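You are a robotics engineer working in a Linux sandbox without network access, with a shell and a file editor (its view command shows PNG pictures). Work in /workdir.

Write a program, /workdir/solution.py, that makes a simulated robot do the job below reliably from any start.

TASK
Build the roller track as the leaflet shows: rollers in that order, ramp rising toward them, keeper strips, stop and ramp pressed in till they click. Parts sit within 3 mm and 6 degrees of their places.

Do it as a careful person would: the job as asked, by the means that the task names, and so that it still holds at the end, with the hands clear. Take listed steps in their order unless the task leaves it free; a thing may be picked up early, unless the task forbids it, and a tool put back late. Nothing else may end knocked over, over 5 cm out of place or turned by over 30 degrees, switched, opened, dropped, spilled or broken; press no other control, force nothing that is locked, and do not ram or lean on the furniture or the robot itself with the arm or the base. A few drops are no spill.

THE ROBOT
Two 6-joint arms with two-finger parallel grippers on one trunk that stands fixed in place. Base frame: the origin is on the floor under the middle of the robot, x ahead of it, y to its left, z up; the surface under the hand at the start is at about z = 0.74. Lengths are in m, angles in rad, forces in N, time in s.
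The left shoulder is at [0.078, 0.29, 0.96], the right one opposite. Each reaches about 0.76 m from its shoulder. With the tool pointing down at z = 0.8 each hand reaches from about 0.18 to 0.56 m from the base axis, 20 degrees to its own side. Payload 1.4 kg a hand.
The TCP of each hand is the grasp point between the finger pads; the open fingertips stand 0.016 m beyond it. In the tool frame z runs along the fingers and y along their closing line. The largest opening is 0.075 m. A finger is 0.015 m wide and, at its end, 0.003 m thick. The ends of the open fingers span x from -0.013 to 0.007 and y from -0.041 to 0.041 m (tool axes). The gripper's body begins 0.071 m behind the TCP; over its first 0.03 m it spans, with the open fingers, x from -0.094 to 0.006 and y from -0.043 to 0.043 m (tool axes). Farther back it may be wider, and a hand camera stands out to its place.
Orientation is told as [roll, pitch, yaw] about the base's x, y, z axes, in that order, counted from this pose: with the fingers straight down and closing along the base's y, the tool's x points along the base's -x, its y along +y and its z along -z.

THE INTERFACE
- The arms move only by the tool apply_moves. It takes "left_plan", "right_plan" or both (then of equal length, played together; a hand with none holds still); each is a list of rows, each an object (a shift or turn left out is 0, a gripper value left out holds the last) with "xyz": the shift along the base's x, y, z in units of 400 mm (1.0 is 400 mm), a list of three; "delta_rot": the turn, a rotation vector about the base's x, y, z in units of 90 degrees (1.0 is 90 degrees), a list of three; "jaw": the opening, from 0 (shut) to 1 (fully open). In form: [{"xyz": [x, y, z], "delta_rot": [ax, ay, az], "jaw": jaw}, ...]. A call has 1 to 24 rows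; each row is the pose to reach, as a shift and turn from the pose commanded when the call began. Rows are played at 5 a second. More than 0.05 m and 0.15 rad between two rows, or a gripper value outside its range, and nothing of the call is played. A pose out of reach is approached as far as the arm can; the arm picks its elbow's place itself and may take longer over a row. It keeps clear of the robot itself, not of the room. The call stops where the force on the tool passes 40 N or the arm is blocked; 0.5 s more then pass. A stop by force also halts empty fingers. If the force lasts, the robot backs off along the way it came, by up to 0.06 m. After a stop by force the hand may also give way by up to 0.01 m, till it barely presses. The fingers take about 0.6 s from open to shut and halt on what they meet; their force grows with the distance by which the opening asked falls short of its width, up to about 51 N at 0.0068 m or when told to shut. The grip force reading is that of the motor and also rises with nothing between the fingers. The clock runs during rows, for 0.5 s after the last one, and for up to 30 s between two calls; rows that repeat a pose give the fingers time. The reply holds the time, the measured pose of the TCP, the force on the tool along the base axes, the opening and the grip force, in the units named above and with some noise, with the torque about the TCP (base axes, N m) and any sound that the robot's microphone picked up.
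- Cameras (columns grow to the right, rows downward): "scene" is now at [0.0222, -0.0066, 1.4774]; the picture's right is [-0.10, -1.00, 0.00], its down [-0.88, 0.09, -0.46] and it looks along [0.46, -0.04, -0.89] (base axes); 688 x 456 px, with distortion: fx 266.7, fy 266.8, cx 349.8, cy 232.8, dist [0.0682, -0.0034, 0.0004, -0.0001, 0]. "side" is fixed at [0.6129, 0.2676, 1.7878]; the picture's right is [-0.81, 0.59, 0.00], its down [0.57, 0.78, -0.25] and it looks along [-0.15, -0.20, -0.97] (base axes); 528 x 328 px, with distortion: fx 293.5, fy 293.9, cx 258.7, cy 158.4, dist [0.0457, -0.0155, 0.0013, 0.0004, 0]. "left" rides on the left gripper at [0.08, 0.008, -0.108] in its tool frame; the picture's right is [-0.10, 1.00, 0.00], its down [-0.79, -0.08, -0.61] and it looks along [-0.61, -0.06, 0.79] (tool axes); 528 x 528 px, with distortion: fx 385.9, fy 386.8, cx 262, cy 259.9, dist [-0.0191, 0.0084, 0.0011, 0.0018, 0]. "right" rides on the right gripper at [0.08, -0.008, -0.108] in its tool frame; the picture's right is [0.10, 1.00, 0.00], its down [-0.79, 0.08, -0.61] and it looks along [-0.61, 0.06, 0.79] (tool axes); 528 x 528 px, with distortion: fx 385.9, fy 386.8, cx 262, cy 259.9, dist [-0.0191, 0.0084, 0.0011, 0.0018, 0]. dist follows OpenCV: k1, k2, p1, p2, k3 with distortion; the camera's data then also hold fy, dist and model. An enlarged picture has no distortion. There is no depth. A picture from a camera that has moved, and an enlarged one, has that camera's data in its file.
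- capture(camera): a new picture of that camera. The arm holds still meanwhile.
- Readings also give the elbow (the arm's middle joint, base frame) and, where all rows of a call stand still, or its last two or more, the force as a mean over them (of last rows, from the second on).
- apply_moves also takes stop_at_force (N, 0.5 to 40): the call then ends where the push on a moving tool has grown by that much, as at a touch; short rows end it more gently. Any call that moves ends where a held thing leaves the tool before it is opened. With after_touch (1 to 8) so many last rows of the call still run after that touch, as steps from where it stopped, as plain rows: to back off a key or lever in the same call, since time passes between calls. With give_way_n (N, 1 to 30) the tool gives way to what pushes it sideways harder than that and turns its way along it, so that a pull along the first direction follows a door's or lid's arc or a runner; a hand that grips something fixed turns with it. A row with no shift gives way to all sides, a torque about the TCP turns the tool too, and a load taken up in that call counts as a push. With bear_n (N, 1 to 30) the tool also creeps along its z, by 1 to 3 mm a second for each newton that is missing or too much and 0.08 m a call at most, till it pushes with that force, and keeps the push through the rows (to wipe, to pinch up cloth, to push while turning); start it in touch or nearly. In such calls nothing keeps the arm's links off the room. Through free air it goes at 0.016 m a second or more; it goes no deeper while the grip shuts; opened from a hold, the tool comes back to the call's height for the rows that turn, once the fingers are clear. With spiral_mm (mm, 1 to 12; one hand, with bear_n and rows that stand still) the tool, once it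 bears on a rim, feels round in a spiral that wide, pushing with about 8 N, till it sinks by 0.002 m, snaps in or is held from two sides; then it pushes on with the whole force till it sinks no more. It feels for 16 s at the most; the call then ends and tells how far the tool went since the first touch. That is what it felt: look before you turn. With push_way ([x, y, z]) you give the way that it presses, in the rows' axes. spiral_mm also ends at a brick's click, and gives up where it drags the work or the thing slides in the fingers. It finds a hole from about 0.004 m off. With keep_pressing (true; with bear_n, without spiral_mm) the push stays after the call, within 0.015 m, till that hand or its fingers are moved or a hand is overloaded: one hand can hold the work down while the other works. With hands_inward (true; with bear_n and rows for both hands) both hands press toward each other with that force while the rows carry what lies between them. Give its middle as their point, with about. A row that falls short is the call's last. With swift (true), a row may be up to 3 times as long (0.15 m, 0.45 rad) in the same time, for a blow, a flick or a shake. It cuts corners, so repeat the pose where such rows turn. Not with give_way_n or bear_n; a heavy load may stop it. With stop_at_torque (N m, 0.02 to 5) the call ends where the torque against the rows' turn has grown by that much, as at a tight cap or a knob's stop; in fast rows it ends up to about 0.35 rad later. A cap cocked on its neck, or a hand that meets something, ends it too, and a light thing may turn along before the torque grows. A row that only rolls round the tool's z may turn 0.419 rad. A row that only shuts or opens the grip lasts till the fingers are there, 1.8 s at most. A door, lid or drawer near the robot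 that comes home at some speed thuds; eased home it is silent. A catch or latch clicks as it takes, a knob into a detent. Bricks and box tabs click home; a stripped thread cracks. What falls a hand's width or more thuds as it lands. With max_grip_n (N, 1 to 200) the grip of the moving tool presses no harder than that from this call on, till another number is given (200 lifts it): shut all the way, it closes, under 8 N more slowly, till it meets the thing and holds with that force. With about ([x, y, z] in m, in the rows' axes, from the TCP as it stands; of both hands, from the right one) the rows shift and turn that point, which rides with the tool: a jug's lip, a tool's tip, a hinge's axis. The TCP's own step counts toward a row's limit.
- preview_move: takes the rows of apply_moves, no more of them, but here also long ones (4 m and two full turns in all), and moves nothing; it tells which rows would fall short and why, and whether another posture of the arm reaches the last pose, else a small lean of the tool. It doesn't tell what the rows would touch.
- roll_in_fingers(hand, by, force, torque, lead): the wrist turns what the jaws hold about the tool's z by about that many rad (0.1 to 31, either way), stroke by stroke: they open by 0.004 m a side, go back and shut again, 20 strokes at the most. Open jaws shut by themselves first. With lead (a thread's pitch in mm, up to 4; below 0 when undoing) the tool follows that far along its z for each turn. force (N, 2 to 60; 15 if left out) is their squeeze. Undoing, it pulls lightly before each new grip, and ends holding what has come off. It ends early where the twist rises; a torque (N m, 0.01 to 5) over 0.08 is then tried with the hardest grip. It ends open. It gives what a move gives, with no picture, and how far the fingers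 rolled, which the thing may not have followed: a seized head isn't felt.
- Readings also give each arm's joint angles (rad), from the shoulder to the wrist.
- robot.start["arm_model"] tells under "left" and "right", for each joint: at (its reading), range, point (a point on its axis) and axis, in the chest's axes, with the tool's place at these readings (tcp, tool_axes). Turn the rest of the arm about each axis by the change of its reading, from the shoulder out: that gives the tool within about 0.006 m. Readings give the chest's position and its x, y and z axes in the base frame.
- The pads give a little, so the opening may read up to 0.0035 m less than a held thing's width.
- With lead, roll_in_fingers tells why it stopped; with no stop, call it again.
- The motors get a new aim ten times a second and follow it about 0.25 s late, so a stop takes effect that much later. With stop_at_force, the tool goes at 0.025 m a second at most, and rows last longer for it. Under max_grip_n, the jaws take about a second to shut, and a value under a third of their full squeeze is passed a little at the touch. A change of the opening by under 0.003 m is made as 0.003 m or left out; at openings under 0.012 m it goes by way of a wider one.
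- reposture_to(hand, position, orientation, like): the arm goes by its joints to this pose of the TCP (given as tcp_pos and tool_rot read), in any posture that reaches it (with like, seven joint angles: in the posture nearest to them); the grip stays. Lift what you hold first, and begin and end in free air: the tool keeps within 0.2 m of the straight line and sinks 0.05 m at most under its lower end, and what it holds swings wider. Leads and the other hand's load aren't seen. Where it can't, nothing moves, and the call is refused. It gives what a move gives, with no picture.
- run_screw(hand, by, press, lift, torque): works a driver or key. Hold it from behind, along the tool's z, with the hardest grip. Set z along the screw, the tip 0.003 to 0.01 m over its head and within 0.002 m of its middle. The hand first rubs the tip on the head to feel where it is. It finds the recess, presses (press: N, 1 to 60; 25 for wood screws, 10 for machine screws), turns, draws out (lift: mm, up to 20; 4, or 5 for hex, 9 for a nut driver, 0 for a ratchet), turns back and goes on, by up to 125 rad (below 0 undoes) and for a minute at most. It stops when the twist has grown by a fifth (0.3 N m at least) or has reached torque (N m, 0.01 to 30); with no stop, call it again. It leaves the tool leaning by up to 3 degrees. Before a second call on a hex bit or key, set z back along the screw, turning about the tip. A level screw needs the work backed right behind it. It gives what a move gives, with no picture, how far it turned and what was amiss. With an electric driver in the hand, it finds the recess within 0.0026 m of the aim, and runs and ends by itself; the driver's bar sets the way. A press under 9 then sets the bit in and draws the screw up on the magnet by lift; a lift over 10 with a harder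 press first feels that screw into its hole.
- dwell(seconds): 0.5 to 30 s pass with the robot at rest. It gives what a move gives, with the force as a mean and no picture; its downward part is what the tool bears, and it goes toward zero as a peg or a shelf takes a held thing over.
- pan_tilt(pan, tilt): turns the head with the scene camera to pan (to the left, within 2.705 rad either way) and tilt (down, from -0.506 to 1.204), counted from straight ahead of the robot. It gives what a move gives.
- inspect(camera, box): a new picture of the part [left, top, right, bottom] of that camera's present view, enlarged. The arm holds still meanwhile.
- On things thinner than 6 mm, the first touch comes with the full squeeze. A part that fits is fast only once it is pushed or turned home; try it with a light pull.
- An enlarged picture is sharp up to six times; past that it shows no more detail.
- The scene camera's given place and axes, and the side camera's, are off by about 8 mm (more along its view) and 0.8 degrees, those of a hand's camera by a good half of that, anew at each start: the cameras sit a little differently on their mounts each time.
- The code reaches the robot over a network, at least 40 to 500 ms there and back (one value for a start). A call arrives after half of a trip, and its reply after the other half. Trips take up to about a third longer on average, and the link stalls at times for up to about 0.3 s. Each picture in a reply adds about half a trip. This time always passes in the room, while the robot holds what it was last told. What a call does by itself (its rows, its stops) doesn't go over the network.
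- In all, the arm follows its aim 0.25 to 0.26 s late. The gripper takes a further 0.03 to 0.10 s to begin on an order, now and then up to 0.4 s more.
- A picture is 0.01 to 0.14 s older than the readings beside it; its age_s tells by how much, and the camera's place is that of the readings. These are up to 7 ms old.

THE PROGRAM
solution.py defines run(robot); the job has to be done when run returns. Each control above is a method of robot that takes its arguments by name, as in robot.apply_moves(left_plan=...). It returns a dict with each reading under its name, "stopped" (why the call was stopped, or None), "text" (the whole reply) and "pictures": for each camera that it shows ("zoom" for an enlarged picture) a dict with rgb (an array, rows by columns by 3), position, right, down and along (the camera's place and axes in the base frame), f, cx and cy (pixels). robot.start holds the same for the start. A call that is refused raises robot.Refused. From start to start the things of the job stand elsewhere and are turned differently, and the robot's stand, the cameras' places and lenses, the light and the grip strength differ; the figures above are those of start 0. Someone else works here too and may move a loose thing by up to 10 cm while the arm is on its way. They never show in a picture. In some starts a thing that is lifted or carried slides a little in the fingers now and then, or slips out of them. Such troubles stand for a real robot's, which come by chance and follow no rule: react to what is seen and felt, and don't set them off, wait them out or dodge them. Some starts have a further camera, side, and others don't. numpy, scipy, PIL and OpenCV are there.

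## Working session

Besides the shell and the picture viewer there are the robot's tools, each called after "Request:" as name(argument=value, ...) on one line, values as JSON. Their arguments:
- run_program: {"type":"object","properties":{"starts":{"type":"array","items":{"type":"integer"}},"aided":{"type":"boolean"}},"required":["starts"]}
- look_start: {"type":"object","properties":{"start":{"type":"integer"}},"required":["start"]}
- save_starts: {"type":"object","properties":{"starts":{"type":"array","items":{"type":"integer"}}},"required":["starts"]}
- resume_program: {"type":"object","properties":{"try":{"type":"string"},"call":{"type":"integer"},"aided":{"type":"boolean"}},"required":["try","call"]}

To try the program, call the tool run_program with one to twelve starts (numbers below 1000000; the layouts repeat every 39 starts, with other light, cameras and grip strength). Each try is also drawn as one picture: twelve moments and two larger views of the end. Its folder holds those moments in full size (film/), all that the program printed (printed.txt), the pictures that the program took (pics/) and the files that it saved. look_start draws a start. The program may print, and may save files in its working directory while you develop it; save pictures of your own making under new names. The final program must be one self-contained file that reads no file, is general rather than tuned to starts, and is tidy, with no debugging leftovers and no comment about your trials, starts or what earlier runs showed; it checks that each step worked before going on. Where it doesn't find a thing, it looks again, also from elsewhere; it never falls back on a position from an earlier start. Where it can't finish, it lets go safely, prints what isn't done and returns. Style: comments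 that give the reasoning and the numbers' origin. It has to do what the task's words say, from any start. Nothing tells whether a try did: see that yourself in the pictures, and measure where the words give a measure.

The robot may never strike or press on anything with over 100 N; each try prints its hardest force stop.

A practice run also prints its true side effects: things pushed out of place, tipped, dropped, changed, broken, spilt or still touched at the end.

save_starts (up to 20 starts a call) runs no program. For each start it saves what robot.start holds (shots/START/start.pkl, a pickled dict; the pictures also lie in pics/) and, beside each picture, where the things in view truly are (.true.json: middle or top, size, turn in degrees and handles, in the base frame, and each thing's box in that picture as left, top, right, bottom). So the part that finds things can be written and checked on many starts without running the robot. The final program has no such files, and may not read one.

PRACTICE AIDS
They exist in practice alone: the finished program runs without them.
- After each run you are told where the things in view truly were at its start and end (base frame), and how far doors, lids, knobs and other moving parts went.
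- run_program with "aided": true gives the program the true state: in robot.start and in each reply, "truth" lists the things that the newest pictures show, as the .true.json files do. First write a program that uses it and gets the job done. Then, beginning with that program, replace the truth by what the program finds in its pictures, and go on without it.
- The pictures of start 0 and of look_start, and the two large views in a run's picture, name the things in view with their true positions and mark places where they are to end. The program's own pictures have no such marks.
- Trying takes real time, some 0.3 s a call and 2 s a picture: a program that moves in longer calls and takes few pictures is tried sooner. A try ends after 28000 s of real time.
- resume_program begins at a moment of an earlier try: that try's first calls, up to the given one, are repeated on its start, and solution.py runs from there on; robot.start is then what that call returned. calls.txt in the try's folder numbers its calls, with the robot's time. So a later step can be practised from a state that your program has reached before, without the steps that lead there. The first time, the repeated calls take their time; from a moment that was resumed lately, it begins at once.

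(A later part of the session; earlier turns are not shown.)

```bash
cd /workdir; cat src/10_geom.py src/15_arm.py src/25_parts.py
```

```text
from contextlib import suppress
from functools import cache

import cv2
import numpy as np
from scipy.ndimage import distance_transform_edt
from scipy.optimize import linear_sum_assignment
from scipy.spatial import ConvexHull
from scipy.spatial.transform import Rotation

MM = 1e-3
DEG = np.pi / 180
HANDS = ("left", "right")
SIDE = {"left": 1, "right": -1}
OTHER = {"left": "right", "right": "left"}
TABLE = 0.74
UP = np.array([0.0, 0.0, 1.0])
DOWN = np.diag([-1.0, 1.0, -1.0])  # tool axes at roll = pitch = yaw = 0


# ---------------------------------------------------------------- rigid motions

def rot(v):
    return cv2.Rodrigues(np.asarray(v, float))[0]


def rot_x(a):
    return rot([a, 0, 0])


def rot_y(a):
    return rot([0, a, 0])


def rot_z(a):
    return rot([0, 0, a])


def log_rot(R):
    return Rotation.from_matrix(R).as_rotvec()


def pose(R=None, p=(0, 0, 0)):
    T = np.eye(4)
    if R is not None:
        T[:3, :3] = R
    T[:3, 3] = p
    return T


def shift(x, y, z):
    return pose(None, (x, y, z))


def inv(T):
    return pose(T[:3, :3].T, -T[:3, :3].T @ T[:3, 3])


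def apply(T, P):
    return np.asarray(P) @ T[:3, :3].T + T[:3, 3]


def motion(v):
    """Pose from a small shift v[:3] and a turn v[3:]."""
    return pose(rot(v[3:]), v[:3])


def log_pose(T):
    return np.r_[T[:3, 3], log_rot(T[:3, :3])]


def skew(p):
    return np.array([[0, -p[2], p[1]], [p[2], 0, -p[0]], [-p[1], p[0], 0]])


def adjoint(T):
    """Carries a small motion from the frame T into T's parent frame."""
    R = T[:3, :3]
    return np.block([[R, skew(T[:3, 3]) @ R], [np.zeros((3, 3)), R]])


def unit(v):
    v = np.asarray(v, float)
    return v / np.maximum(np.linalg.norm(v, axis=-1, keepdims=True), 1e-12)


def norm(v):
    return float(np.linalg.norm(v))


def wrap(a):
    return (a + np.pi) % (2 * np.pi) - np.pi


def apart(A, B):
    """Distance and angle between two poses."""
    return norm(A[:3, 3] - B[:3, 3]), norm(log_rot(A[:3, :3] @ B[:3, :3].T))


def blend(A, B, t):
    turn = log_rot(B[:3, :3] @ A[:3, :3].T)
    return pose(rot(turn * t) @ A[:3, :3], A[:3, 3] + (B[:3, 3] - A[:3, 3]) * t)


def moved(T, d):
    """T shifted by d along the parent's axes."""
    return shift(*d) @ T


def heading(v):
    return float(np.arctan2(v[1], v[0]))


# ---------------------------------------------------------------- the arm's geometry

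# Ranges, and the joints' places at zero angles (from robot.start["arm_model"]; the same for both
# arms but mirrored).
Q_LOW = np.array([-2.583, -1.535, 0.035, -1.535, 0.035, -2.059])
Q_HIGH = np.array([3.019, 2.059, 3.054, 1.535, 3.106, 2.059])
UPPER_ARM, FOREARM, WRIST_LINK = 0.264, float(np.hypot(0.06, 0.245)), 0.074
WRIST_TO_TCP = np.array([0.044, 0.0, 0.1663])  # tool axes
LEAST_BEND = 0.12  # the elbow is never straightened further; that costs 1 mm of reach
WORKING_BEND = 0.38  # with the elbow straighter than this the readings stray by up to a centimetre


def chain(hand, q):
    """Tool pose, and a point on and the direction of each joint's axis, at joint angles q."""
    s = SIDE[hand]
    points = np.array([[0.06, 0.3 * s, 0.96], [0.08, 0.3 * s, 0.96], [0.08, 0.3 * s, 1.224],
                       [0.02, 0.3 * s, 1.469], [0.02, 0.3 * s, 1.543], [0.02, 0.3 * s, 1.543]])
    axes = np.array([[0, 0, -s], [0, 1, 0], [0, 1, 0], [0, 1, 0], [-s, 0, 0], [0, 1, 0]], float)
    T = np.eye(4)
    for i in range(6):
        R = rot(axes[i] * q[i])
        T = T @ pose(R, points[i] - R @ points[i])
        points[i], axes[i] = apply(T, points[i]), T[:3, :3] @ axes[i]
    return T @ pose([[1, 0, 0], [0, 0, -s], [0, s, 0]], [0.064, 0.1337 * s, 1.543]), points, axes


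def joint_angles(hand, T):
    """Joint angles for the tool poses T (..., 4, 4), elbow up, and how far the arm could still stretch."""
    s = SIDE[hand]
    R = T[..., :3, :3]
    W = T[..., :3, 3] - R @ WRIST_TO_TCP - [0.06, 0.3 * s, 0.96]
    swing = np.arctan2(W[..., 1], W[..., 0])
    c, n = np.cos(swing)[..., None], np.sin(swing)[..., None]
    outward, sideways, upward = c * R[..., 0, :] + n * R[..., 1, :], c * R[..., 1, :] - n * R[..., 0, :], R[..., 2, :]
    q5 = np.arccos(np.clip(-s * sideways[..., 2], -1, 1))
    pitch = np.arctan2(outward[..., 2], upward[..., 2]) % (2 * np.pi)
    out = np.hypot(W[..., 0], W[..., 1]) - 0.02 - WRIST_LINK * np.sin(pitch)
    high = W[..., 2] - WRIST_LINK * np.cos(pitch)
    span = np.hypot(out, high)
    bend = np.arccos(np.clip((span ** 2 - UPPER_ARM ** 2 - FOREARM ** 2) / (2 * UPPER_ARM * FOREARM), -1, np.cos(LEAST_BEND)))
    q2 = np.arctan2(out, high) - np.arctan2(FOREARM * np.sin(bend), UPPER_ARM + FOREARM * np.cos(bend))
    q3 = bend + np.arctan2(0.06, 0.245)
    across = np.cos(pitch)[..., None] * outward - np.sin(pitch)[..., None] * upward
    q6 = s * np.arctan2(across[..., 1], across[..., 0])
    return np.stack([-s * swing, q2, q3, pitch - q2 - q3, q5, q6], -1), UPPER_ARM + FOREARM - MM - span


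def tool_poses(hand, q):
    """The tool poses for many sets of joint angles q (..., 6)."""
    s, flat = SIDE[hand], q.reshape(-1, 6)
    leans = np.cumsum(flat[:, 1:4], axis=1) - [0, np.arctan2(0.06, 0.245), 0]
    out, high = 0.02 + np.sin(leans) @ (UPPER_ARM, FOREARM, WRIST_LINK), np.cos(leans) @ (UPPER_ARM, FOREARM, WRIST_LINK)
    T = np.tile(np.eye(4), (len(flat), 1, 1))
    T[:, :3, :3] = (Rotation.from_euler("ZYX", np.c_[-s * flat[:, 0], leans[:, 2], -s * flat[:, 4]]).as_matrix()
                    @ Rotation.from_rotvec(np.outer(flat[:, 5], [0, 1, 0])).as_matrix() @ [[1, 0, 0], [0, 0, -s], [0, s, 0]])
    T[:, :3, 3] = np.c_[0.06 + out * np.cos(flat[:, 0]), s * (0.3 - out * np.sin(flat[:, 0])), 0.96 + high] + T[:, :3, :3] @ WRIST_TO_TCP
    return T.reshape(q.shape[:-1] + (4, 4))


# The shut hand as balls (tool axes: x, y, z, radius; and the side on which each moves as the fingers open):
# fingertips, the fingers' roots, the body's corners, camera and wrist.
HAND_BALLS = np.array([(x, side * y, z, radius, side * opens) for side in (1, -1) for x, y, z, radius, opens in (
    (0, 0, 10, 7, 1), (0, 12, -55, 12, 1), (-45, 12, -50, 12, 1), (-85, 12, -55, 13, 1), (0, 32, -78, 13, 0), (-85, 32, -78, 13, 0))]
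    + [(90, 0, -120, 28, 0), (-44, 0, -166, 40, 0)]) * [MM, MM, MM, MM, 0.5]
DECK = np.array([0.163, 0.47, 0.865])  # the robot refuses to move a hand in here: x, y and z of the corner


def body_room(hand, T, q, gap):
    """How far hands at the poses T (joint angles q) stay from the deck, the head's post and the own upper arm."""
    balls = HAND_BALLS[:, :3] + np.multiply.outer(gap, np.outer(HAND_BALLS[:, 4], [0, 1, 0]))
    P = balls @ np.swapaxes(T[..., :3, :3], -1, -2) + T[..., None, :3, 3]
    swing, lean = -SIDE[hand] * q[..., :1], q[..., 1:2]
    outward = np.stack([np.cos(swing), np.sin(swing), 0 * swing], -1)
    along = outward * np.sin(lean)[..., None] + UP * np.cos(lean)[..., None]
    off = P - [0.06, 0.3 * SIDE[hand], 0.96] - 0.02 * outward
    off -= along * np.clip((off * along).sum(-1, keepdims=True), -0.03, UPPER_ARM)
    room = np.min([np.linalg.norm(off, axis=-1) - 0.045, np.hypot(P[..., 0], P[..., 1]) - 0.06,
                   np.max([P[..., 0] - DECK[0], np.abs(P[..., 1]) - DECK[1], P[..., 2] - DECK[2]], axis=0)], axis=0)
    return (room - HAND_BALLS[:, 3]).min(-1)


def gravity_torques(hand, q):
    """The joints' loads (N m) under guessed link masses; only their trend with posture matters."""
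    T, P, A = chain(hand, q)
    masses = np.array([0, 1.2, 1.0, 0.4, 0.35, 0.8])
    centres = np.vstack([P[0], (P[1:4] + P[2:5]) / 2, P[4], apply(T, [-0.03, 0, -0.09])])
    return np.array([np.cross(masses[i:] @ (centres[i:] - P[i]), -9.81 * UP) @ A[i] for i in range(6)])

# The parts' sizes, in mm, are measured from enlarged pictures of them.
# Channel frame: origin on the mat under its middle, the arrow points along -x.
NOTCHES = (np.arange(8) - 3.5) * 52


def make_channel():
    s = Shape()
    s.solid(box(-240, 240, -34, 34, 0, 3))
    top = [(-240, 32)]
    for x in NOTCHES:
        top += [(x - 6, 32), (x - 3.4, 29), (x - 3.4, 22), (x + 3.4, 22), (x + 3.4, 29), (x + 6, 32)]
    top.append((240, 32))
    ends = [[(-240, 0), (-240, 32)]]
    for x in NOTCHES:
        ends += [[(x - 3.4, 0), (x - 3.4, 29), (x - 6, 32)], [(x + 3.4, 0), (x + 3.4, 29), (x + 6, 32)]]
    ends.append([(240, 0), (240, 32)])
    for k in (1, -1):
        s.solid(np.array([[x, k * y, z] for x in (-240, 240)
                          for y, z in ((31, 0), (31, 11), (32.4, 14), (34, 14), (34, 0))], float))
        s.solid(box(-240, 240, 22 * k, 25 * k, 0, 22))
        for a, b in zip(ends[::2], ends[1::2]):
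            s.solid(prism(a + b, 22 * k, 25 * k))
        for y in (22 * k, 25 * k):
            # Short edges are all that fixes the place along the channel, so they weigh more.
            for (x0, z0), (x1, z1) in zip(top, top[1:]):
                s.line((x0, y, z0), (x1, y, z1), 1.0 if abs(x1 - x0) > 10 else 2.0)
            s.line((-240, y, 3), (240, y, 3), 0.6)
        for x, z in top:
            s.line((x, 22 * k, z), (x, 25 * k, z), 2.0)
        s.line((-240, 34 * k, 14), (240, 34 * k, 14))
        s.line((-240, 32.4 * k, 14), (240, 32.4 * k, 14), 0.4)
        s.line((-240, 34 * k, 0), (240, 34 * k, 0), 0.3)
        for x in (-206, 0, 206):  # roofed blocks in the groove; a strip goes between two of them
            s.solid(prism([(x - 2, 0), (x - 2, 17), (x, 21), (x + 2, 17), (x + 2, 0)], 25 * k, 31 * k))
        for x in (-240, 240):
            s.path([(x, k * y, z) for y, z in ((34, 0), (34, 14), (32.4, 14))])
            s.path([(x, k * y, z) for y, z in ((31, 3), (25, 3), (25, 32))], 2.0)
            s.line((x, 22 * k, 32), (x, 22 * k, 24), 2.0)
    for x0 in (-240, -213, 204, 237):
        s.solid(box(x0, x0 + 3, -22, 22, 0, 24))
        for x in (x0, x0 + 3):
            s.line((x, -22, 24), (x, 22, 24), 1.5)
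            s.line((x, -22, 3), (x, 22, 3), 1.0 if abs(x) < 240 else 0.0)
    s.path([(-200, -15, 3.2), (-200, 15, 3.2), (-80.3, 15, 3.2), (-80.3, -15, 3.2), (-200, -15, 3.2)])
    return s.done()


def make_roller():
    """Origin in its middle, axle along y."""
    s = Shape()
    s.body(drum(18.08, -20, 20, 24), 1.0, 0.3)
    s.solid(drum(7, -21.5, 21.5, 8))
    s.body(drum(3, -24, 24, 8), 0.0, 0.3)
    return s.done()


def make_strip():
    """Origin under the middle of the web, length along x, head up."""
    s = Shape()
    s.body(box(-101, 101, -2.6, 2.6, 0, 30), 0.9, 0.4)
    s.body(box(-101, 101, -6.6, 6.6, 30, 38), 0.9, 0.4)
    s.edges = [np.r_[e[:13], e[13:] * (1 if abs(e[3] - e[0]) > 0.1 else 3)] for e in s.edges]
    return s.done()


def make_stop():
    """Origin under the middle of the foot; a rubber pad on each face."""
    s = Shape()
    s.body(box(-11.5, 11.5, -21.6, 21.6, 0, 29.2), 0.5, 0.4)
    s.body(box(-9.5, 9.5, -25, 25, 29.2, 70), 3.6, 0.0)
    s.solid(box(-10.4, 10.4, -17, 17, 45.6, 64))
    for x in (-10.4, 10.4):
        s.path([(x, y, z) for y, z in ((-17, 45.6), (17, 45.6), (17, 64), (-17, 64), (-17, 45.6))], 0.7)
    return s.done()


def make_ramp():
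    """Origin under its middle, the high side facing -x."""
    s = Shape()
    s.body(prism([(-14.6, 0), (14.6, 0), (14.6, 29.7), (-14.6, 41)], -21.6, 21.6), 0.7, 0.35)
    return s.done()


RACK_SEATS = [(x, 0, 23) for x in (-99, -33, 33, 99)]
HOLDER_SLOTS = (-25, 25)


def make_rack(full):
    """The rollers lie across it."""
    s = Shape()
    s.body(box(-130, 130, -36.1, 36.1, 0, 4), 0.8, 0.2)
    for k in (1, -1):
        s.body(box(-115, 115, 22 * k, 27 * k, 4, 26), 0.0, 0.3)
    for seat in RACK_SEATS * full:
        s.body(drum(18.08, -20, 20, 24) + seat, 1.0, 0.2)
    return s.done()


def make_holder():
    s = Shape()
    s.body(box(-42.2, 42.2, -85.3, 85.3, 0, 4), 0.8, 0.2)
    for x in HOLDER_SLOTS:
        for j, k in ((1, 1), (1, -1), (-1, 1), (-1, -1)):
            s.body(box(x + 3.4 * j, x + 8.8 * j, 54 * k, 66 * k, 4, 15.5), 0.7, 0.4)
    return s.done()


CHANNEL, ROLLER, STRIP, STOP, RAMP = make_channel(), make_roller(), make_strip(), make_stop(), make_ramp()
RACK, FULL_RACK, HOLDER = make_rack(False), make_rack(True), make_holder()

# A finger's sections in the tool frame: z, x from, x to, y from, y to (y from the pad's plane).
FINGER = [(15.8, -7, 5.7, 0, 2.7), (-12.5, -30.6, 7, 0.8, 6.6), (-34, -56, 8.1, 1.8, 14.4),
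          (-48, -95, 8.7, 2.4, 23), (-71, -95, 9.3, 2.8, 23)]
TIP = FINGER[0][0] * MM
FULL_GAP = 0.075


def make_gripper(gap):
    """Fingers, body, motor and camera. Its edges are the fingers' outline as their own camera sees it."""
    s = Shape()
    g = gap / 2 / MM
    for k in (1, -1):
        cuts = [[[x, k * (g + y), z] for x in (x0, x1) for y in (y0, y1)] for z, x0, x1, y0, y1 in FINGER]
        for a, b in zip(cuts, cuts[1:]):
            s.solid(np.array(a + b))
        s.path([(x, k * (g + y), z) for x, y, z in ((-7, 0, 15.8), (5.7, 0, 15.8), (5.7, 2.7, 15.8))], 2.0)
        s.path([(x, k * (g + y), z) for x, y, z in ((5.7, 2.7, 15.8), (7, 6.6, -12.5), (9.1, 22.1, -55.3))])
        s.path([(x, k * (g + y), z) for x, y, z in ((-7, 0, 15.8), (-30.6, 0.8, -12.5), (-39, 1.3, -22.6))])
    s.solid(box(-95, 9, -43, 43, -88, -61))
    s.solid(drum(32, -200, -88, 8)[:, [0, 2, 1]] - [44, 0, 0])
    s.solid(box(9, 108, -22, 22, -140, -98))  # the camera on its rod
    return s.done()
```

```bash
cd /workdir; cat src/50_terrain.py src/55_arm.py src/60_calibration.py
```

```text
# ---------------------------------------------------------------- room to move

GRID = (round(np.ptp(VIEW_X) / MM), round(np.ptp(VIEW_Y) / MM))  # rows and columns, 1 mm each
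MARGINS = np.array([0, 1, 2, 3, 5, 8]) * MM
TALL = 0.3  # the cards' and the folding rule's height


def cell(P):
    """Row and column of the height maps for points of the base frame."""
    return tuple(np.clip(((limits[1] - P[..., k]) / MM + 0.5).astype(np.int32), 0, GRID[k] - 1)
                 for k, limits in enumerate((VIEW_X, VIEW_Y)))


def raise_to(heights, shape, T):
    """Raises a height map to the top of a shape."""
    for V, E in zip(shape.corners, shape.planes):
        V, N = apply(T, V), E[:, :3] @ T[:3, :3].T
        d = E[:, 3] - N @ T[:3, 3]
        rows, cols = cell(V)
        r0, c0 = rows.min(), cols.min()
        patch = heights[r0:rows.max() + 1, c0:cols.max() + 1]
        corners = np.c_[cols - c0, rows - r0].astype(np.int32)
        r, c = np.nonzero(cv2.fillConvexPoly(np.zeros(patch.shape, np.uint8), cv2.convexHull(corners), 1))
        xy = np.c_[VIEW_X[1] - (r + r0) * MM, VIEW_Y[1] - (c + c0) * MM]
        roof = N[:, 2] > 0.2
        top = np.min(-(xy @ N[roof, :2].T + d[roof]) / N[roof, 2], axis=1, initial=V[:, 2].max())
        patch[r, c] = np.maximum(patch[r, c], top)
    return heights


def on_grid(view, image):
    """An image that goes with a view from above, laid on the grid of the height maps."""
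    u = np.array([[0, 0], [800, 0], [0, 800], [800, 800]], np.float32)
    cells = (np.array([VIEW_Y[1], VIEW_X[1]]) - view.ground(u, TABLE)[:, 1::-1]) / MM
    warp = cv2.getPerspectiveTransform(u, cells.astype(np.float32))
    return cv2.warpPerspective(image.astype(np.float32), warp, GRID[::-1], flags=cv2.INTER_NEAREST)


def tall_things(view, area, cards, things):
    """Height map of the cards, which lean back, and of whatever else stands on the far half of the mat."""
    paper = np.zeros_like(area)
    for card in cards:
        cv2.fillConvexPoly(paper, card, 1)
    other = cv2.morphologyEx((area & ~view.paint("mat") & ~cover(view, things, 8)).astype(np.uint8),
                             cv2.MORPH_OPEN, disc(7))
    other[round((VIEW_X[1] - 0.45) / MM):] = 0
    heights = np.maximum(other * TALL, np.minimum(4 * MM * cv2.distanceTransform(paper, cv2.DIST_L2, 3), TALL))
    heights = on_grid(view, heights)
    return np.where(heights > 0, heights + TABLE, 0).astype(np.float32)


class Terrain:
    """Heights of what is on the mat, grown by each of the MARGINS. A hand that is clear of a
    height map is clear of it on the whole way straight down, too."""

    def __init__(self, tall, things):
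        heights = tall.copy()
        for t in things:
            raise_to(heights, t.shape, t.T)
        self.maps = np.stack([cv2.dilate(heights, disc(2 * round(m / MM) + 1)) + 0.6 * m for m in MARGINS], -1)

    def room(self, P):
        """How many of the MARGINS each point keeps."""
        return (P[..., 2:] > self.maps[cell(P)]).sum(-1)

    def shortfall(self, P):
        """How far points must rise to be clear of the mat and of things, by the widest margin."""
        return float(np.max(np.maximum(self.maps[cell(P) + (-1,)], TABLE) - P[..., 2]))


def split_gripper():
    """The +y finger, from its pad's plane, and the hand without its fingers."""
    shut = make_gripper(0.0)
    rest, finger = Shape(), Shape()
    for V in shut.corners:
        (finger if V[:, 1].min() >= 0 else rest if V[:, 1].max() > 0 else Shape()).solid(V / MM)
    return finger.done(), rest.done()


ONE_FINGER, PALM = split_gripper()
FINE, ROUGH, BODY_POINTS = ONE_FINGER.skin(0.002), ONE_FINGER.skin(0.006), PALM.skin(0.012)
FINGER_POINTS = np.vstack([FINE[FINE[:, 2] > 0.004], ROUGH[ROUGH[:, 2] <= 0.004]])  # dense near the tip


def finger_points(gap):
    one = FINGER_POINTS + np.multiply.outer(np.asarray(gap) / 2, [0, 1, 0])[..., None, :]
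    return np.concatenate([one, one * [1, -1, 1]], -2)


def hand_points(gap):
    return np.vstack([finger_points(gap), BODY_POINTS])


# ---------------------------------------------------------------- an arm

# The hand cameras as the pictures' data place them on the tool.
MOUNTS = {"left": pose(rot([-0.4963, -0.5476, 1.6021]), [0.08, 0.0077, -0.107]),
          "right": pose(rot([-0.5335, -0.4839, 1.4159]), [0.08, -0.0079, -0.1075])}
# What may be off between readings and truth, as standard deviations: the shoulder's place and
# turn, the joints' zeros, their give under load (rad per N m, about GIVE), the camera's mount.
GIVE = np.array([0, 0.001, 0.002, 0.01, 0.015, 0.005])
ARM_DOUBT = np.r_[np.array([12, 8, 6]) * MM, np.array([0.8, 1.2, 0.8]) * DEG, np.array([0.7, 1.3, 1.3, 3.5, 2, 2.5]) * DEG,
                  0.5 * GIVE + 0.0007, np.array([2.3, 2.3, 5.4]) * MM, [0.45 * DEG] * 3]
LAG = np.array([0.005, 0.012, 0.010, 0.007, 0.007, 0.007])  # rad by which friction holds each joint back
RUN_UP = 0.025  # a fine move ends by sinking this far
ROUND_TIP = np.array([[0.02, 0, TIP], [-0.02, 0, TIP], [0, 0.02, TIP], [0, -0.02, TIP]])


class Trouble(Exception):
    """A step didn't go as planned."""


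class Link:
    """The robot, and its newest readings."""

    def __init__(self, robot):
        self.robot, self.last = robot, robot.start
        self.snaps, self.popped = 0, False  # parts heard going home, and coming out again

    def call(self, control, **arguments):
        try:
            self.last = getattr(self.robot, control)(**arguments)
        except self.robot.Refused as refusal:
            raise Trouble(refusal) from refusal
        heard = " ".join(line for line in self.last["text"].splitlines() if "heard" in line)
        self.snaps += "snap" in heard or "click" in heard
        self.popped |= "pop" in heard
        return self.last

    def picture(self, camera, rows=None):
        data = self.robot.capture(camera=camera)["pictures"][camera]
        return Picture({**data, "rgb": data["rgb"][:rows]})

    def enlarged(self, camera, part):
        return Picture(self.robot.inspect(camera=camera, box=[int(b) for b in part])["pictures"]["zoom"])


class Arm:
    """Poses named T are true ones, in the frame of the survey; q and aim are as the robot counts them."""

    def __init__(self, link, hand):
        self.link, self.hand = link, hand
        self.aim = self.reading
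        self.fault = np.zeros(len(ARM_DOUBT))
        self.doubt = np.diag(ARM_DOUBT ** 2)
        self.lag, self.side, self.runs = LAG.copy(), np.ones(6), 0  # of the approaches at the present place
        self.retreat = None  # the way out, while the hand is at the other one
        self.shunned = []  # poses at which something went wrong
        self.adrift = False  # a stop has reset the aim, to a pose that is only roughly known
        self.shoulder = shift(0.06, 0.3 * SIDE[hand], 0.96)
        self.held = self.width = None  # the part in the fingers, and its width there
        self.grip = self.meant = None  # its pose in the tool's frame: as last seen, and as it was meant

    def read(self, name):
        return np.array(self.link.last[f"{self.hand}_{name}"], float)

    @property
    def reading(self):
        roll, pitch, yaw = self.read("tool_rot")
        return pose(rot_z(yaw) @ rot_y(pitch) @ rot_x(roll) @ DOWN, self.read("tcp_pos"))

    @property
    def q(self):
        return joint_angles(self.hand, self.reading)[0]

    @property
    def gap(self):
        return float(self.read("finger_gap"))

    @property
    def base(self):
        return self.shoulder @ motion(self.fault[:6]) @ inv(self.shoulder)

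    @property
    def mount(self):
        return MOUNTS[self.hand] @ motion(self.fault[18:])

    @property
    def T(self):
        return self.tool_at(self.q)

    def bend(self, q):
        """By how much the links' angles differ from the motors'."""
        return self.fault[6:12] + (GIVE + self.fault[12:18]) * gravity_torques(self.hand, q)

    def tool_at(self, q):
        return self.base @ chain(self.hand, q + self.bend(q))[0]

    def angles_for(self, T):
        links = joint_angles(self.hand, inv(self.base) @ T)[0]
        return links - self.bend(links - self.bend(links))

    def leeway(self, T, gap=FULL_GAP):
        """How far (rad) the poses T (..., 4, 4) keep the arm from its joints' ends, from full stretch
        and from the robot's body; 0.1 m counts as 1 rad there."""
        shape, T = T.shape[:-2], T.reshape(-1, 4, 4)
        links, slack = joint_angles(self.hand, inv(self.base) @ T)
        q = links - self.bend(np.array([0, 1.0, 1.0, 0.9, 1.57, 0]))
        straight = np.minimum(q[:, 2], links[:, 2]) - np.arctan2(0.06, 0.245) - WORKING_BEND
        leeway = np.minimum(np.minimum(q - Q_LOW, Q_HIGH - q).min(1), np.where(straight > 0, straight, 4 * (slack - 0.008)))
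        # The body must be clear of the hand where it truly is, and where the robot takes it to be.
        i = np.flatnonzero((T[:, 0, 3] < 0.4) & (leeway > -0.2))
        if len(i):
            rooms = [body_room(self.hand, at, q[i], np.broadcast_to(gap, len(T))[i]) for at in (T[i], tool_poses(self.hand, q[i]))]
            leeway[i] = np.minimum(leeway[i], 10 * (np.minimum(rooms[0] + 0.004, rooms[1]) - 0.003))
        return leeway.reshape(shape)

    def camera_slopes(self, q):
        """The camera's pose, and its small motions (own frame) by each fault and by each joint."""
        T, P, A = chain(self.hand, q + self.bend(q))
        camera = T @ self.mount
        joints = adjoint(inv(camera)) @ np.vstack([np.cross(P, A).T, A.T])
        camera = self.base @ camera
        base = adjoint(inv(camera) @ self.base @ self.shoulder)
        return camera, np.hstack([base, joints, joints * gravity_torques(self.hand, q), np.eye(6)]), joints

    def look(self, rows=None):
        """A picture of the hand's camera, placed by the arm's model."""
        pic = self.link.picture(self.hand, rows)
        pic.at = self.T @ self.mount
        return pic

    def within_reach(self, T):
        """The pose near T that keeps each joint off its ends; a row out of reach would cut the call short."""
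        return chain(self.hand, np.clip(joint_angles(self.hand, T)[0], Q_LOW + 0.02, Q_HIGH - 0.02))[0]

    def play(self, aims, jaw=None, may_stop=False, **options):
        """Goes through the aims, with rows put in where two lie too far apart for one step."""
        aims, rows = [self.within_reach(T) for T in aims], []
        for a, b in zip([self.aim] + aims, aims):
            far, turn = apart(a, b)
            n = int(max(far / 0.04, turn / 0.13)) + 1
            rows += [self.within_reach(blend(a, b, (i + 1) / n)) for i in range(n)]
        while rows:
            now, rows = rows[:20], rows[20:]
            plan = [{"xyz": list((T - self.aim)[:3, 3] / 0.4),
                     "delta_rot": list(log_rot(T[:3, :3] @ self.aim[:3, :3].T) / (np.pi / 2))} for T in now]
            if jaw is not None:
                for row in plan:
                    row["jaw"] = float(np.clip(jaw / FULL_GAP, 0, 1))
            reply = self.link.call("apply_moves", **{self.hand + "_plan": plan}, **options)
            self.aim = now[-1]
            if reply["stopped"] or "out of reach" in reply["text"]:
                self.aim, self.adrift = self.reading, True
                if not may_stop:
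                    raise Trouble(reply["stopped"] or "a pose is out of reach")
                break

    def regain_aim(self):
        """Rows count from the commanded pose, which a stop leaves unknown; this control sets it outright."""
        here = self.reading
        self.link.call("reposture_to", hand=self.hand, position=list(self.read("tcp_pos")),
                       orientation=list(self.read("tool_rot")), like=list(self.read("joint angles")))
        note(" regained", mmdeg(inv(here) @ self.reading))
        self.aim, self.adrift = here, False

    def aim_for(self, T, lead=0.0):
        return chain(self.hand, self.angles_for(T) + lead)[0]

    def fingers(self, gap, **options):
        self.play([self.aim] * 2, gap, **options)

    def nudge(self, d, steps=1, **options):
        """A straight move from the present aim."""
        self.play([moved(self.aim, np.multiply(d, (i + 1) / steps)) for i in range(steps)], **options)

    def way_to(self, goal, bulge):
        """Poses from here to the goal: the wrist swings round the shoulder, and its joints turn evenly."""
        ends = [inv(self.base) @ T for T in (self.T, goal)]
        wrists = [apply(T, -WRIST_TO_TCP) - self.shoulder[:3, 3] for T in ends]
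        a, b = [np.r_[norm(w[:2]), heading(w), w[2], joint_angles(self.hand, T)[0]] for w, T in zip(wrists, ends)]
        n = int(max((apart(*ends)[0] + 2 * bulge) / 0.025, np.abs(b - a).max() / 0.08)) + 1
        way = []
        for t in np.linspace(0, 1, n + 1):
            out, swing, high, *q = a + (b - a) * t
            R, more = chain(self.hand, q)[0][:3, :3], bulge * np.sin(np.pi * t) ** 0.6
            wrist = self.shoulder[:3, 3] + rot_z(swing) @ [out + more, 0, high + more / 2]
            way.append(self.base @ pose(R, wrist + R @ WRIST_TO_TCP))
        return way

    def travel(self, goal, terrain, clear=0.015, jaw=None):
        """Goes to the goal, no higher than keeps the hand and its load clear of everything."""
        gap = self.gap if jaw is None else jaw
        points = hand_points(max(self.gap, gap))[::2]
        if self.held:
            points = np.vstack([points, apply(self.grip, self.held.kind.skin[::3])])
        ways, clear = [], clear + 0.01 * self.adrift
        for bulge in (0, 0.04, 0.08, 0.13):
            way = self.way_to(goal, bulge)
            heights = np.array([T[2, 3] + max(0.0, terrain.shortfall(apply(T, points)) + clear) for T in way])
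            heights = np.max([np.pad(heights, 2, "edge")[k:k + len(way)] for k in range(5)], axis=0)
            heights = np.minimum(np.maximum.accumulate(heights), np.maximum.accumulate(heights[::-1])[::-1])
            way = [moved(T, (z - T[2, 3]) * UP) for T, z in zip(way, heights)]
            leeway = self.leeway(np.array(way[1:]), gap)
            ways.append((np.maximum(0.1 - leeway, 0).sum() + bulge, leeway.min(), way))
            if leeway.min() > 0.1:
                break
        _, leeway, way = min(ways, key=lambda w: w[0])
        if leeway < -0.15:
            raise Trouble("no way within reach")
        # The arm cuts corners, so it rests a row at the top of the lift and before sinking.
        aims = [self.aim_for(T) for T in way[:1] + way + way[-1:] + [goal]]
        self.lag, self.runs = np.clip(0.5 * (self.lag + LAG), 0, 2 * LAG), 0
        self.play(aims[:2])
        self.play(aims[2:], jaw)

    def miss(self, T, points, back=UP):
        """How far the worst of these points of the tool is off; along `back` it matters less."""
        miss = apply(T, points) - apply(self.T, points)
        return float(np.linalg.norm(miss - 0.6 * np.outer(miss @ back, back), axis=1).max())

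    def approach(self, T, back=UP, run=RUN_UP):
        """Friction and play leave each joint on the side it came from. So every joint comes from
        a set side, and the last stretch is straight, against `back`."""
        q, before = self.angles_for(T), self.angles_for(moved(T, run * back))
        self.side = np.where(q - before < -0.002, -1, 1)
        swing = before - self.side * np.maximum(4 * LAG - np.abs(q - before), 0)
        way = [before, swing, swing, (swing + before) / 2, before]
        way += [self.angles_for(moved(T, d * back)) for d in np.linspace(run, 0, int(run / 0.006) + 1)[1:]] + [q]
        self.play([chain(self.hand, a + self.side * self.lag)[0] for a in way])

    def learn(self, T):
        """Takes in what the last approach missed. The arm lands 0.4 mm off by chance, so the misses are averaged."""
        if self.adrift:
            self.aim, self.adrift = chain(self.hand, self.q + self.side * self.lag)[0], False
        else:
            self.runs += 1
            self.lag = self.lag + self.side * (self.angles_for(T) - self.q) / min(self.runs + 0.4, 4)

    def settle(self, T, within=0.001, points=ROUND_TIP, back=UP, tries=5):
        """Brings these points of the tool to where they lie with the tool at T."""
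        for attempt in range(tries):
            self.approach(T, back)
            done = self.miss(T, points, back) < within * (1 + 0.15 * attempt) and not self.adrift
            self.learn(T)
            if done:
                break
        note("  settle", self.hand, attempt, np.round((T - self.T)[:3, 3] * 1e3, 1), "%.2f" % (apart(T, self.T)[1] / DEG))

    def glide(self, start, end, step=0.006, **options):
        """Goes on in a straight line from the pose that the arm has approached."""
        n = int(apart(start, end)[0] / step) + 1
        way = [blend(start, end, min(i / n, 1)) for i in range(1, n + 2)]
        self.play([self.aim_for(T, self.side * self.lag) for T in way], **options)


# ---------------------------------------------------------------- where the hands truly are

def compound(things):
    """Several things as one shape, in the base frame."""
    s = Shape()
    for t in things:
        E, R = t.shape.edges, t.T[:3, :3]
        s.edges += list(np.c_[apply(t.T, E[:, :3]), apply(t.T, E[:, 3:6]), E[:, 6:9] @ R.T, E[:, 9:12] @ R.T, E[:, 12:]])
        for V in t.shape.corners:
            s.solid(apply(t.T, V) / MM)
    return s.done()


def root(covariance):
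    """A spread (standard motions as columns) with this covariance."""
    return np.linalg.cholesky(covariance + 1e-12 * np.eye(len(covariance)))


def own_hand(arm):
    """The gripper as a hider in its own camera's pictures."""
    fingers = make_gripper(arm.gap)
    del fingers.planes[-1]  # the camera itself
    return fingers, inv(arm.mount), 1.5 * MM


def view_pose(arm, R, point, distance, pixel=(262, 170)):
    """The tool pose of orientation R whose camera has the point at that pixel (above the fingers)."""
    ray = unit([(pixel[0] - 262) / 386, (pixel[1] - 260) / 386, 1])
    return pose(R, point - R @ apply(arm.mount, ray * distance))


class Calibration:
    """The readings are off by up to 25 mm and 7 degrees. This fits each arm's faults, and small
    corrections to the fixtures' places, to what the hand cameras see of the fixtures."""

    def __init__(self, arms, fixtures):
        self.arms, self.fixtures = arms, fixtures
        self.first = [t.T for t in fixtures]
        self.sights = []  # arm, joint angles, fixture's index (None: the fingers), fit
        self.prior = np.r_[ARM_DOUBT, ARM_DOUBT, [0.001, 0.001, 0.2 * DEG] * len(fixtures)]
        self.x = np.zeros(len(self.prior))

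    def solve(self):
        n = len(ARM_DOUBT)
        for _ in range(4):
            H, g = np.diag(self.prior ** -2), -self.x / self.prior ** 2
            for arm, q, k, fit in self.sights:
                J, own = np.zeros((6, len(self.x))), slice(n * self.arms.index(arm), n * (self.arms.index(arm) + 1))
                back = adjoint(inv(fit.T))
                noise = np.linalg.inv(fit.info + np.eye(6) / 0.05 ** 2)
                if k is None:
                    expected = inv(arm.mount)
                    J[:, own][:, 18:] = -back
                else:
                    camera, faults, joints = arm.camera_slopes(q)
                    expected = inv(camera) @ self.fixtures[k].T
                    J[:, own] = -back @ faults
                    J[[0, 1, 5], 2 * n + 3 * k + np.arange(3)] = 1
                    joints = back @ joints * 0.001  # each joint's play
                    noise += joints @ joints.T + np.diag([0.2 * MM] * 3 + [0.001] * 3) ** 2
                miss, W = log_pose(inv(expected) @ fit.T), np.linalg.inv(noise)
                W /= 1 + miss @ W @ miss / 40 * (len(self.sights) > 12)  # a wrong fit counts for little
                H, g = H + J.T @ W @ J, g + J.T @ W @ miss
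            self.x += np.linalg.solve(H, g)
            for i, arm in enumerate(self.arms):
                arm.fault = self.x[n * i:n * i + n].copy()
                arm.doubt = np.linalg.inv(H)[n * i:n * i + n, n * i:n * i + n]
            for t, T, (x, y, yaw) in zip(self.fixtures, self.first, self.x[2 * n:].reshape(-1, 3)):
                t.T = T @ pose(rot_z(yaw), (x, y, 0))

    def see_fingers(self, arm):
        spread = adjoint(arm.mount) @ root(arm.doubt[18:, 18:] + np.diag([0.0005] * 3 + [0.002] * 3) ** 2)
        fit = fit_shape(arm.look(), own_hand(arm)[0], inv(arm.mount), spread)
        note(arm.hand, "fingers %.2f" % fit.share)
        if fit.share > 0.5:
            self.sights.append((arm, None, None, fit))
            self.solve()

    def see_fixtures(self, arm, parts):
        """Finds the whole bench in a picture, then each fixture on its own. Gives the number found."""
        pic, q, hand, count = arm.look(), arm.q, own_hand(arm), len(self.sights)
        camera, faults, joints = arm.camera_slopes(q)
        doubt = faults @ arm.doubt @ faults.T + joints @ joints.T * 0.002 ** 2
        shape = compound(self.fixtures + [t for t in parts if t.kind.round])
        bench = fit_shape(pic, shape, inv(camera), adjoint(camera) @ root(doubt), [hand], 6)
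        pic.at = inv(bench.T)
        keep("cal", pic, arm, items=[(t.kind.name, t.T) for t in self.fixtures])
        for k, t in enumerate(self.fixtures if bench.share > 0.42 else ()):
            hiders = [hand] + hiders_in(pic, [u for u in self.fixtures + parts if u is not t], 1.5 * MM)
            fit = fit_shape(pic, t.shape, bench.T @ t.T, np.diag([0.0015] * 3 + [0.5 * DEG] * 3), hiders)
            if fit.share > 0.55 and fit.seen > 500:
                self.sights.append((arm, q, k, fit))
        note(" cal %.2f" % bench.share, [(k, round(float(f.share), 2)) for _, _, k, f in self.sights[count:]], mmdeg(inv(camera) @ pic.at))
        self.solve()
        return len(self.sights) - count
```

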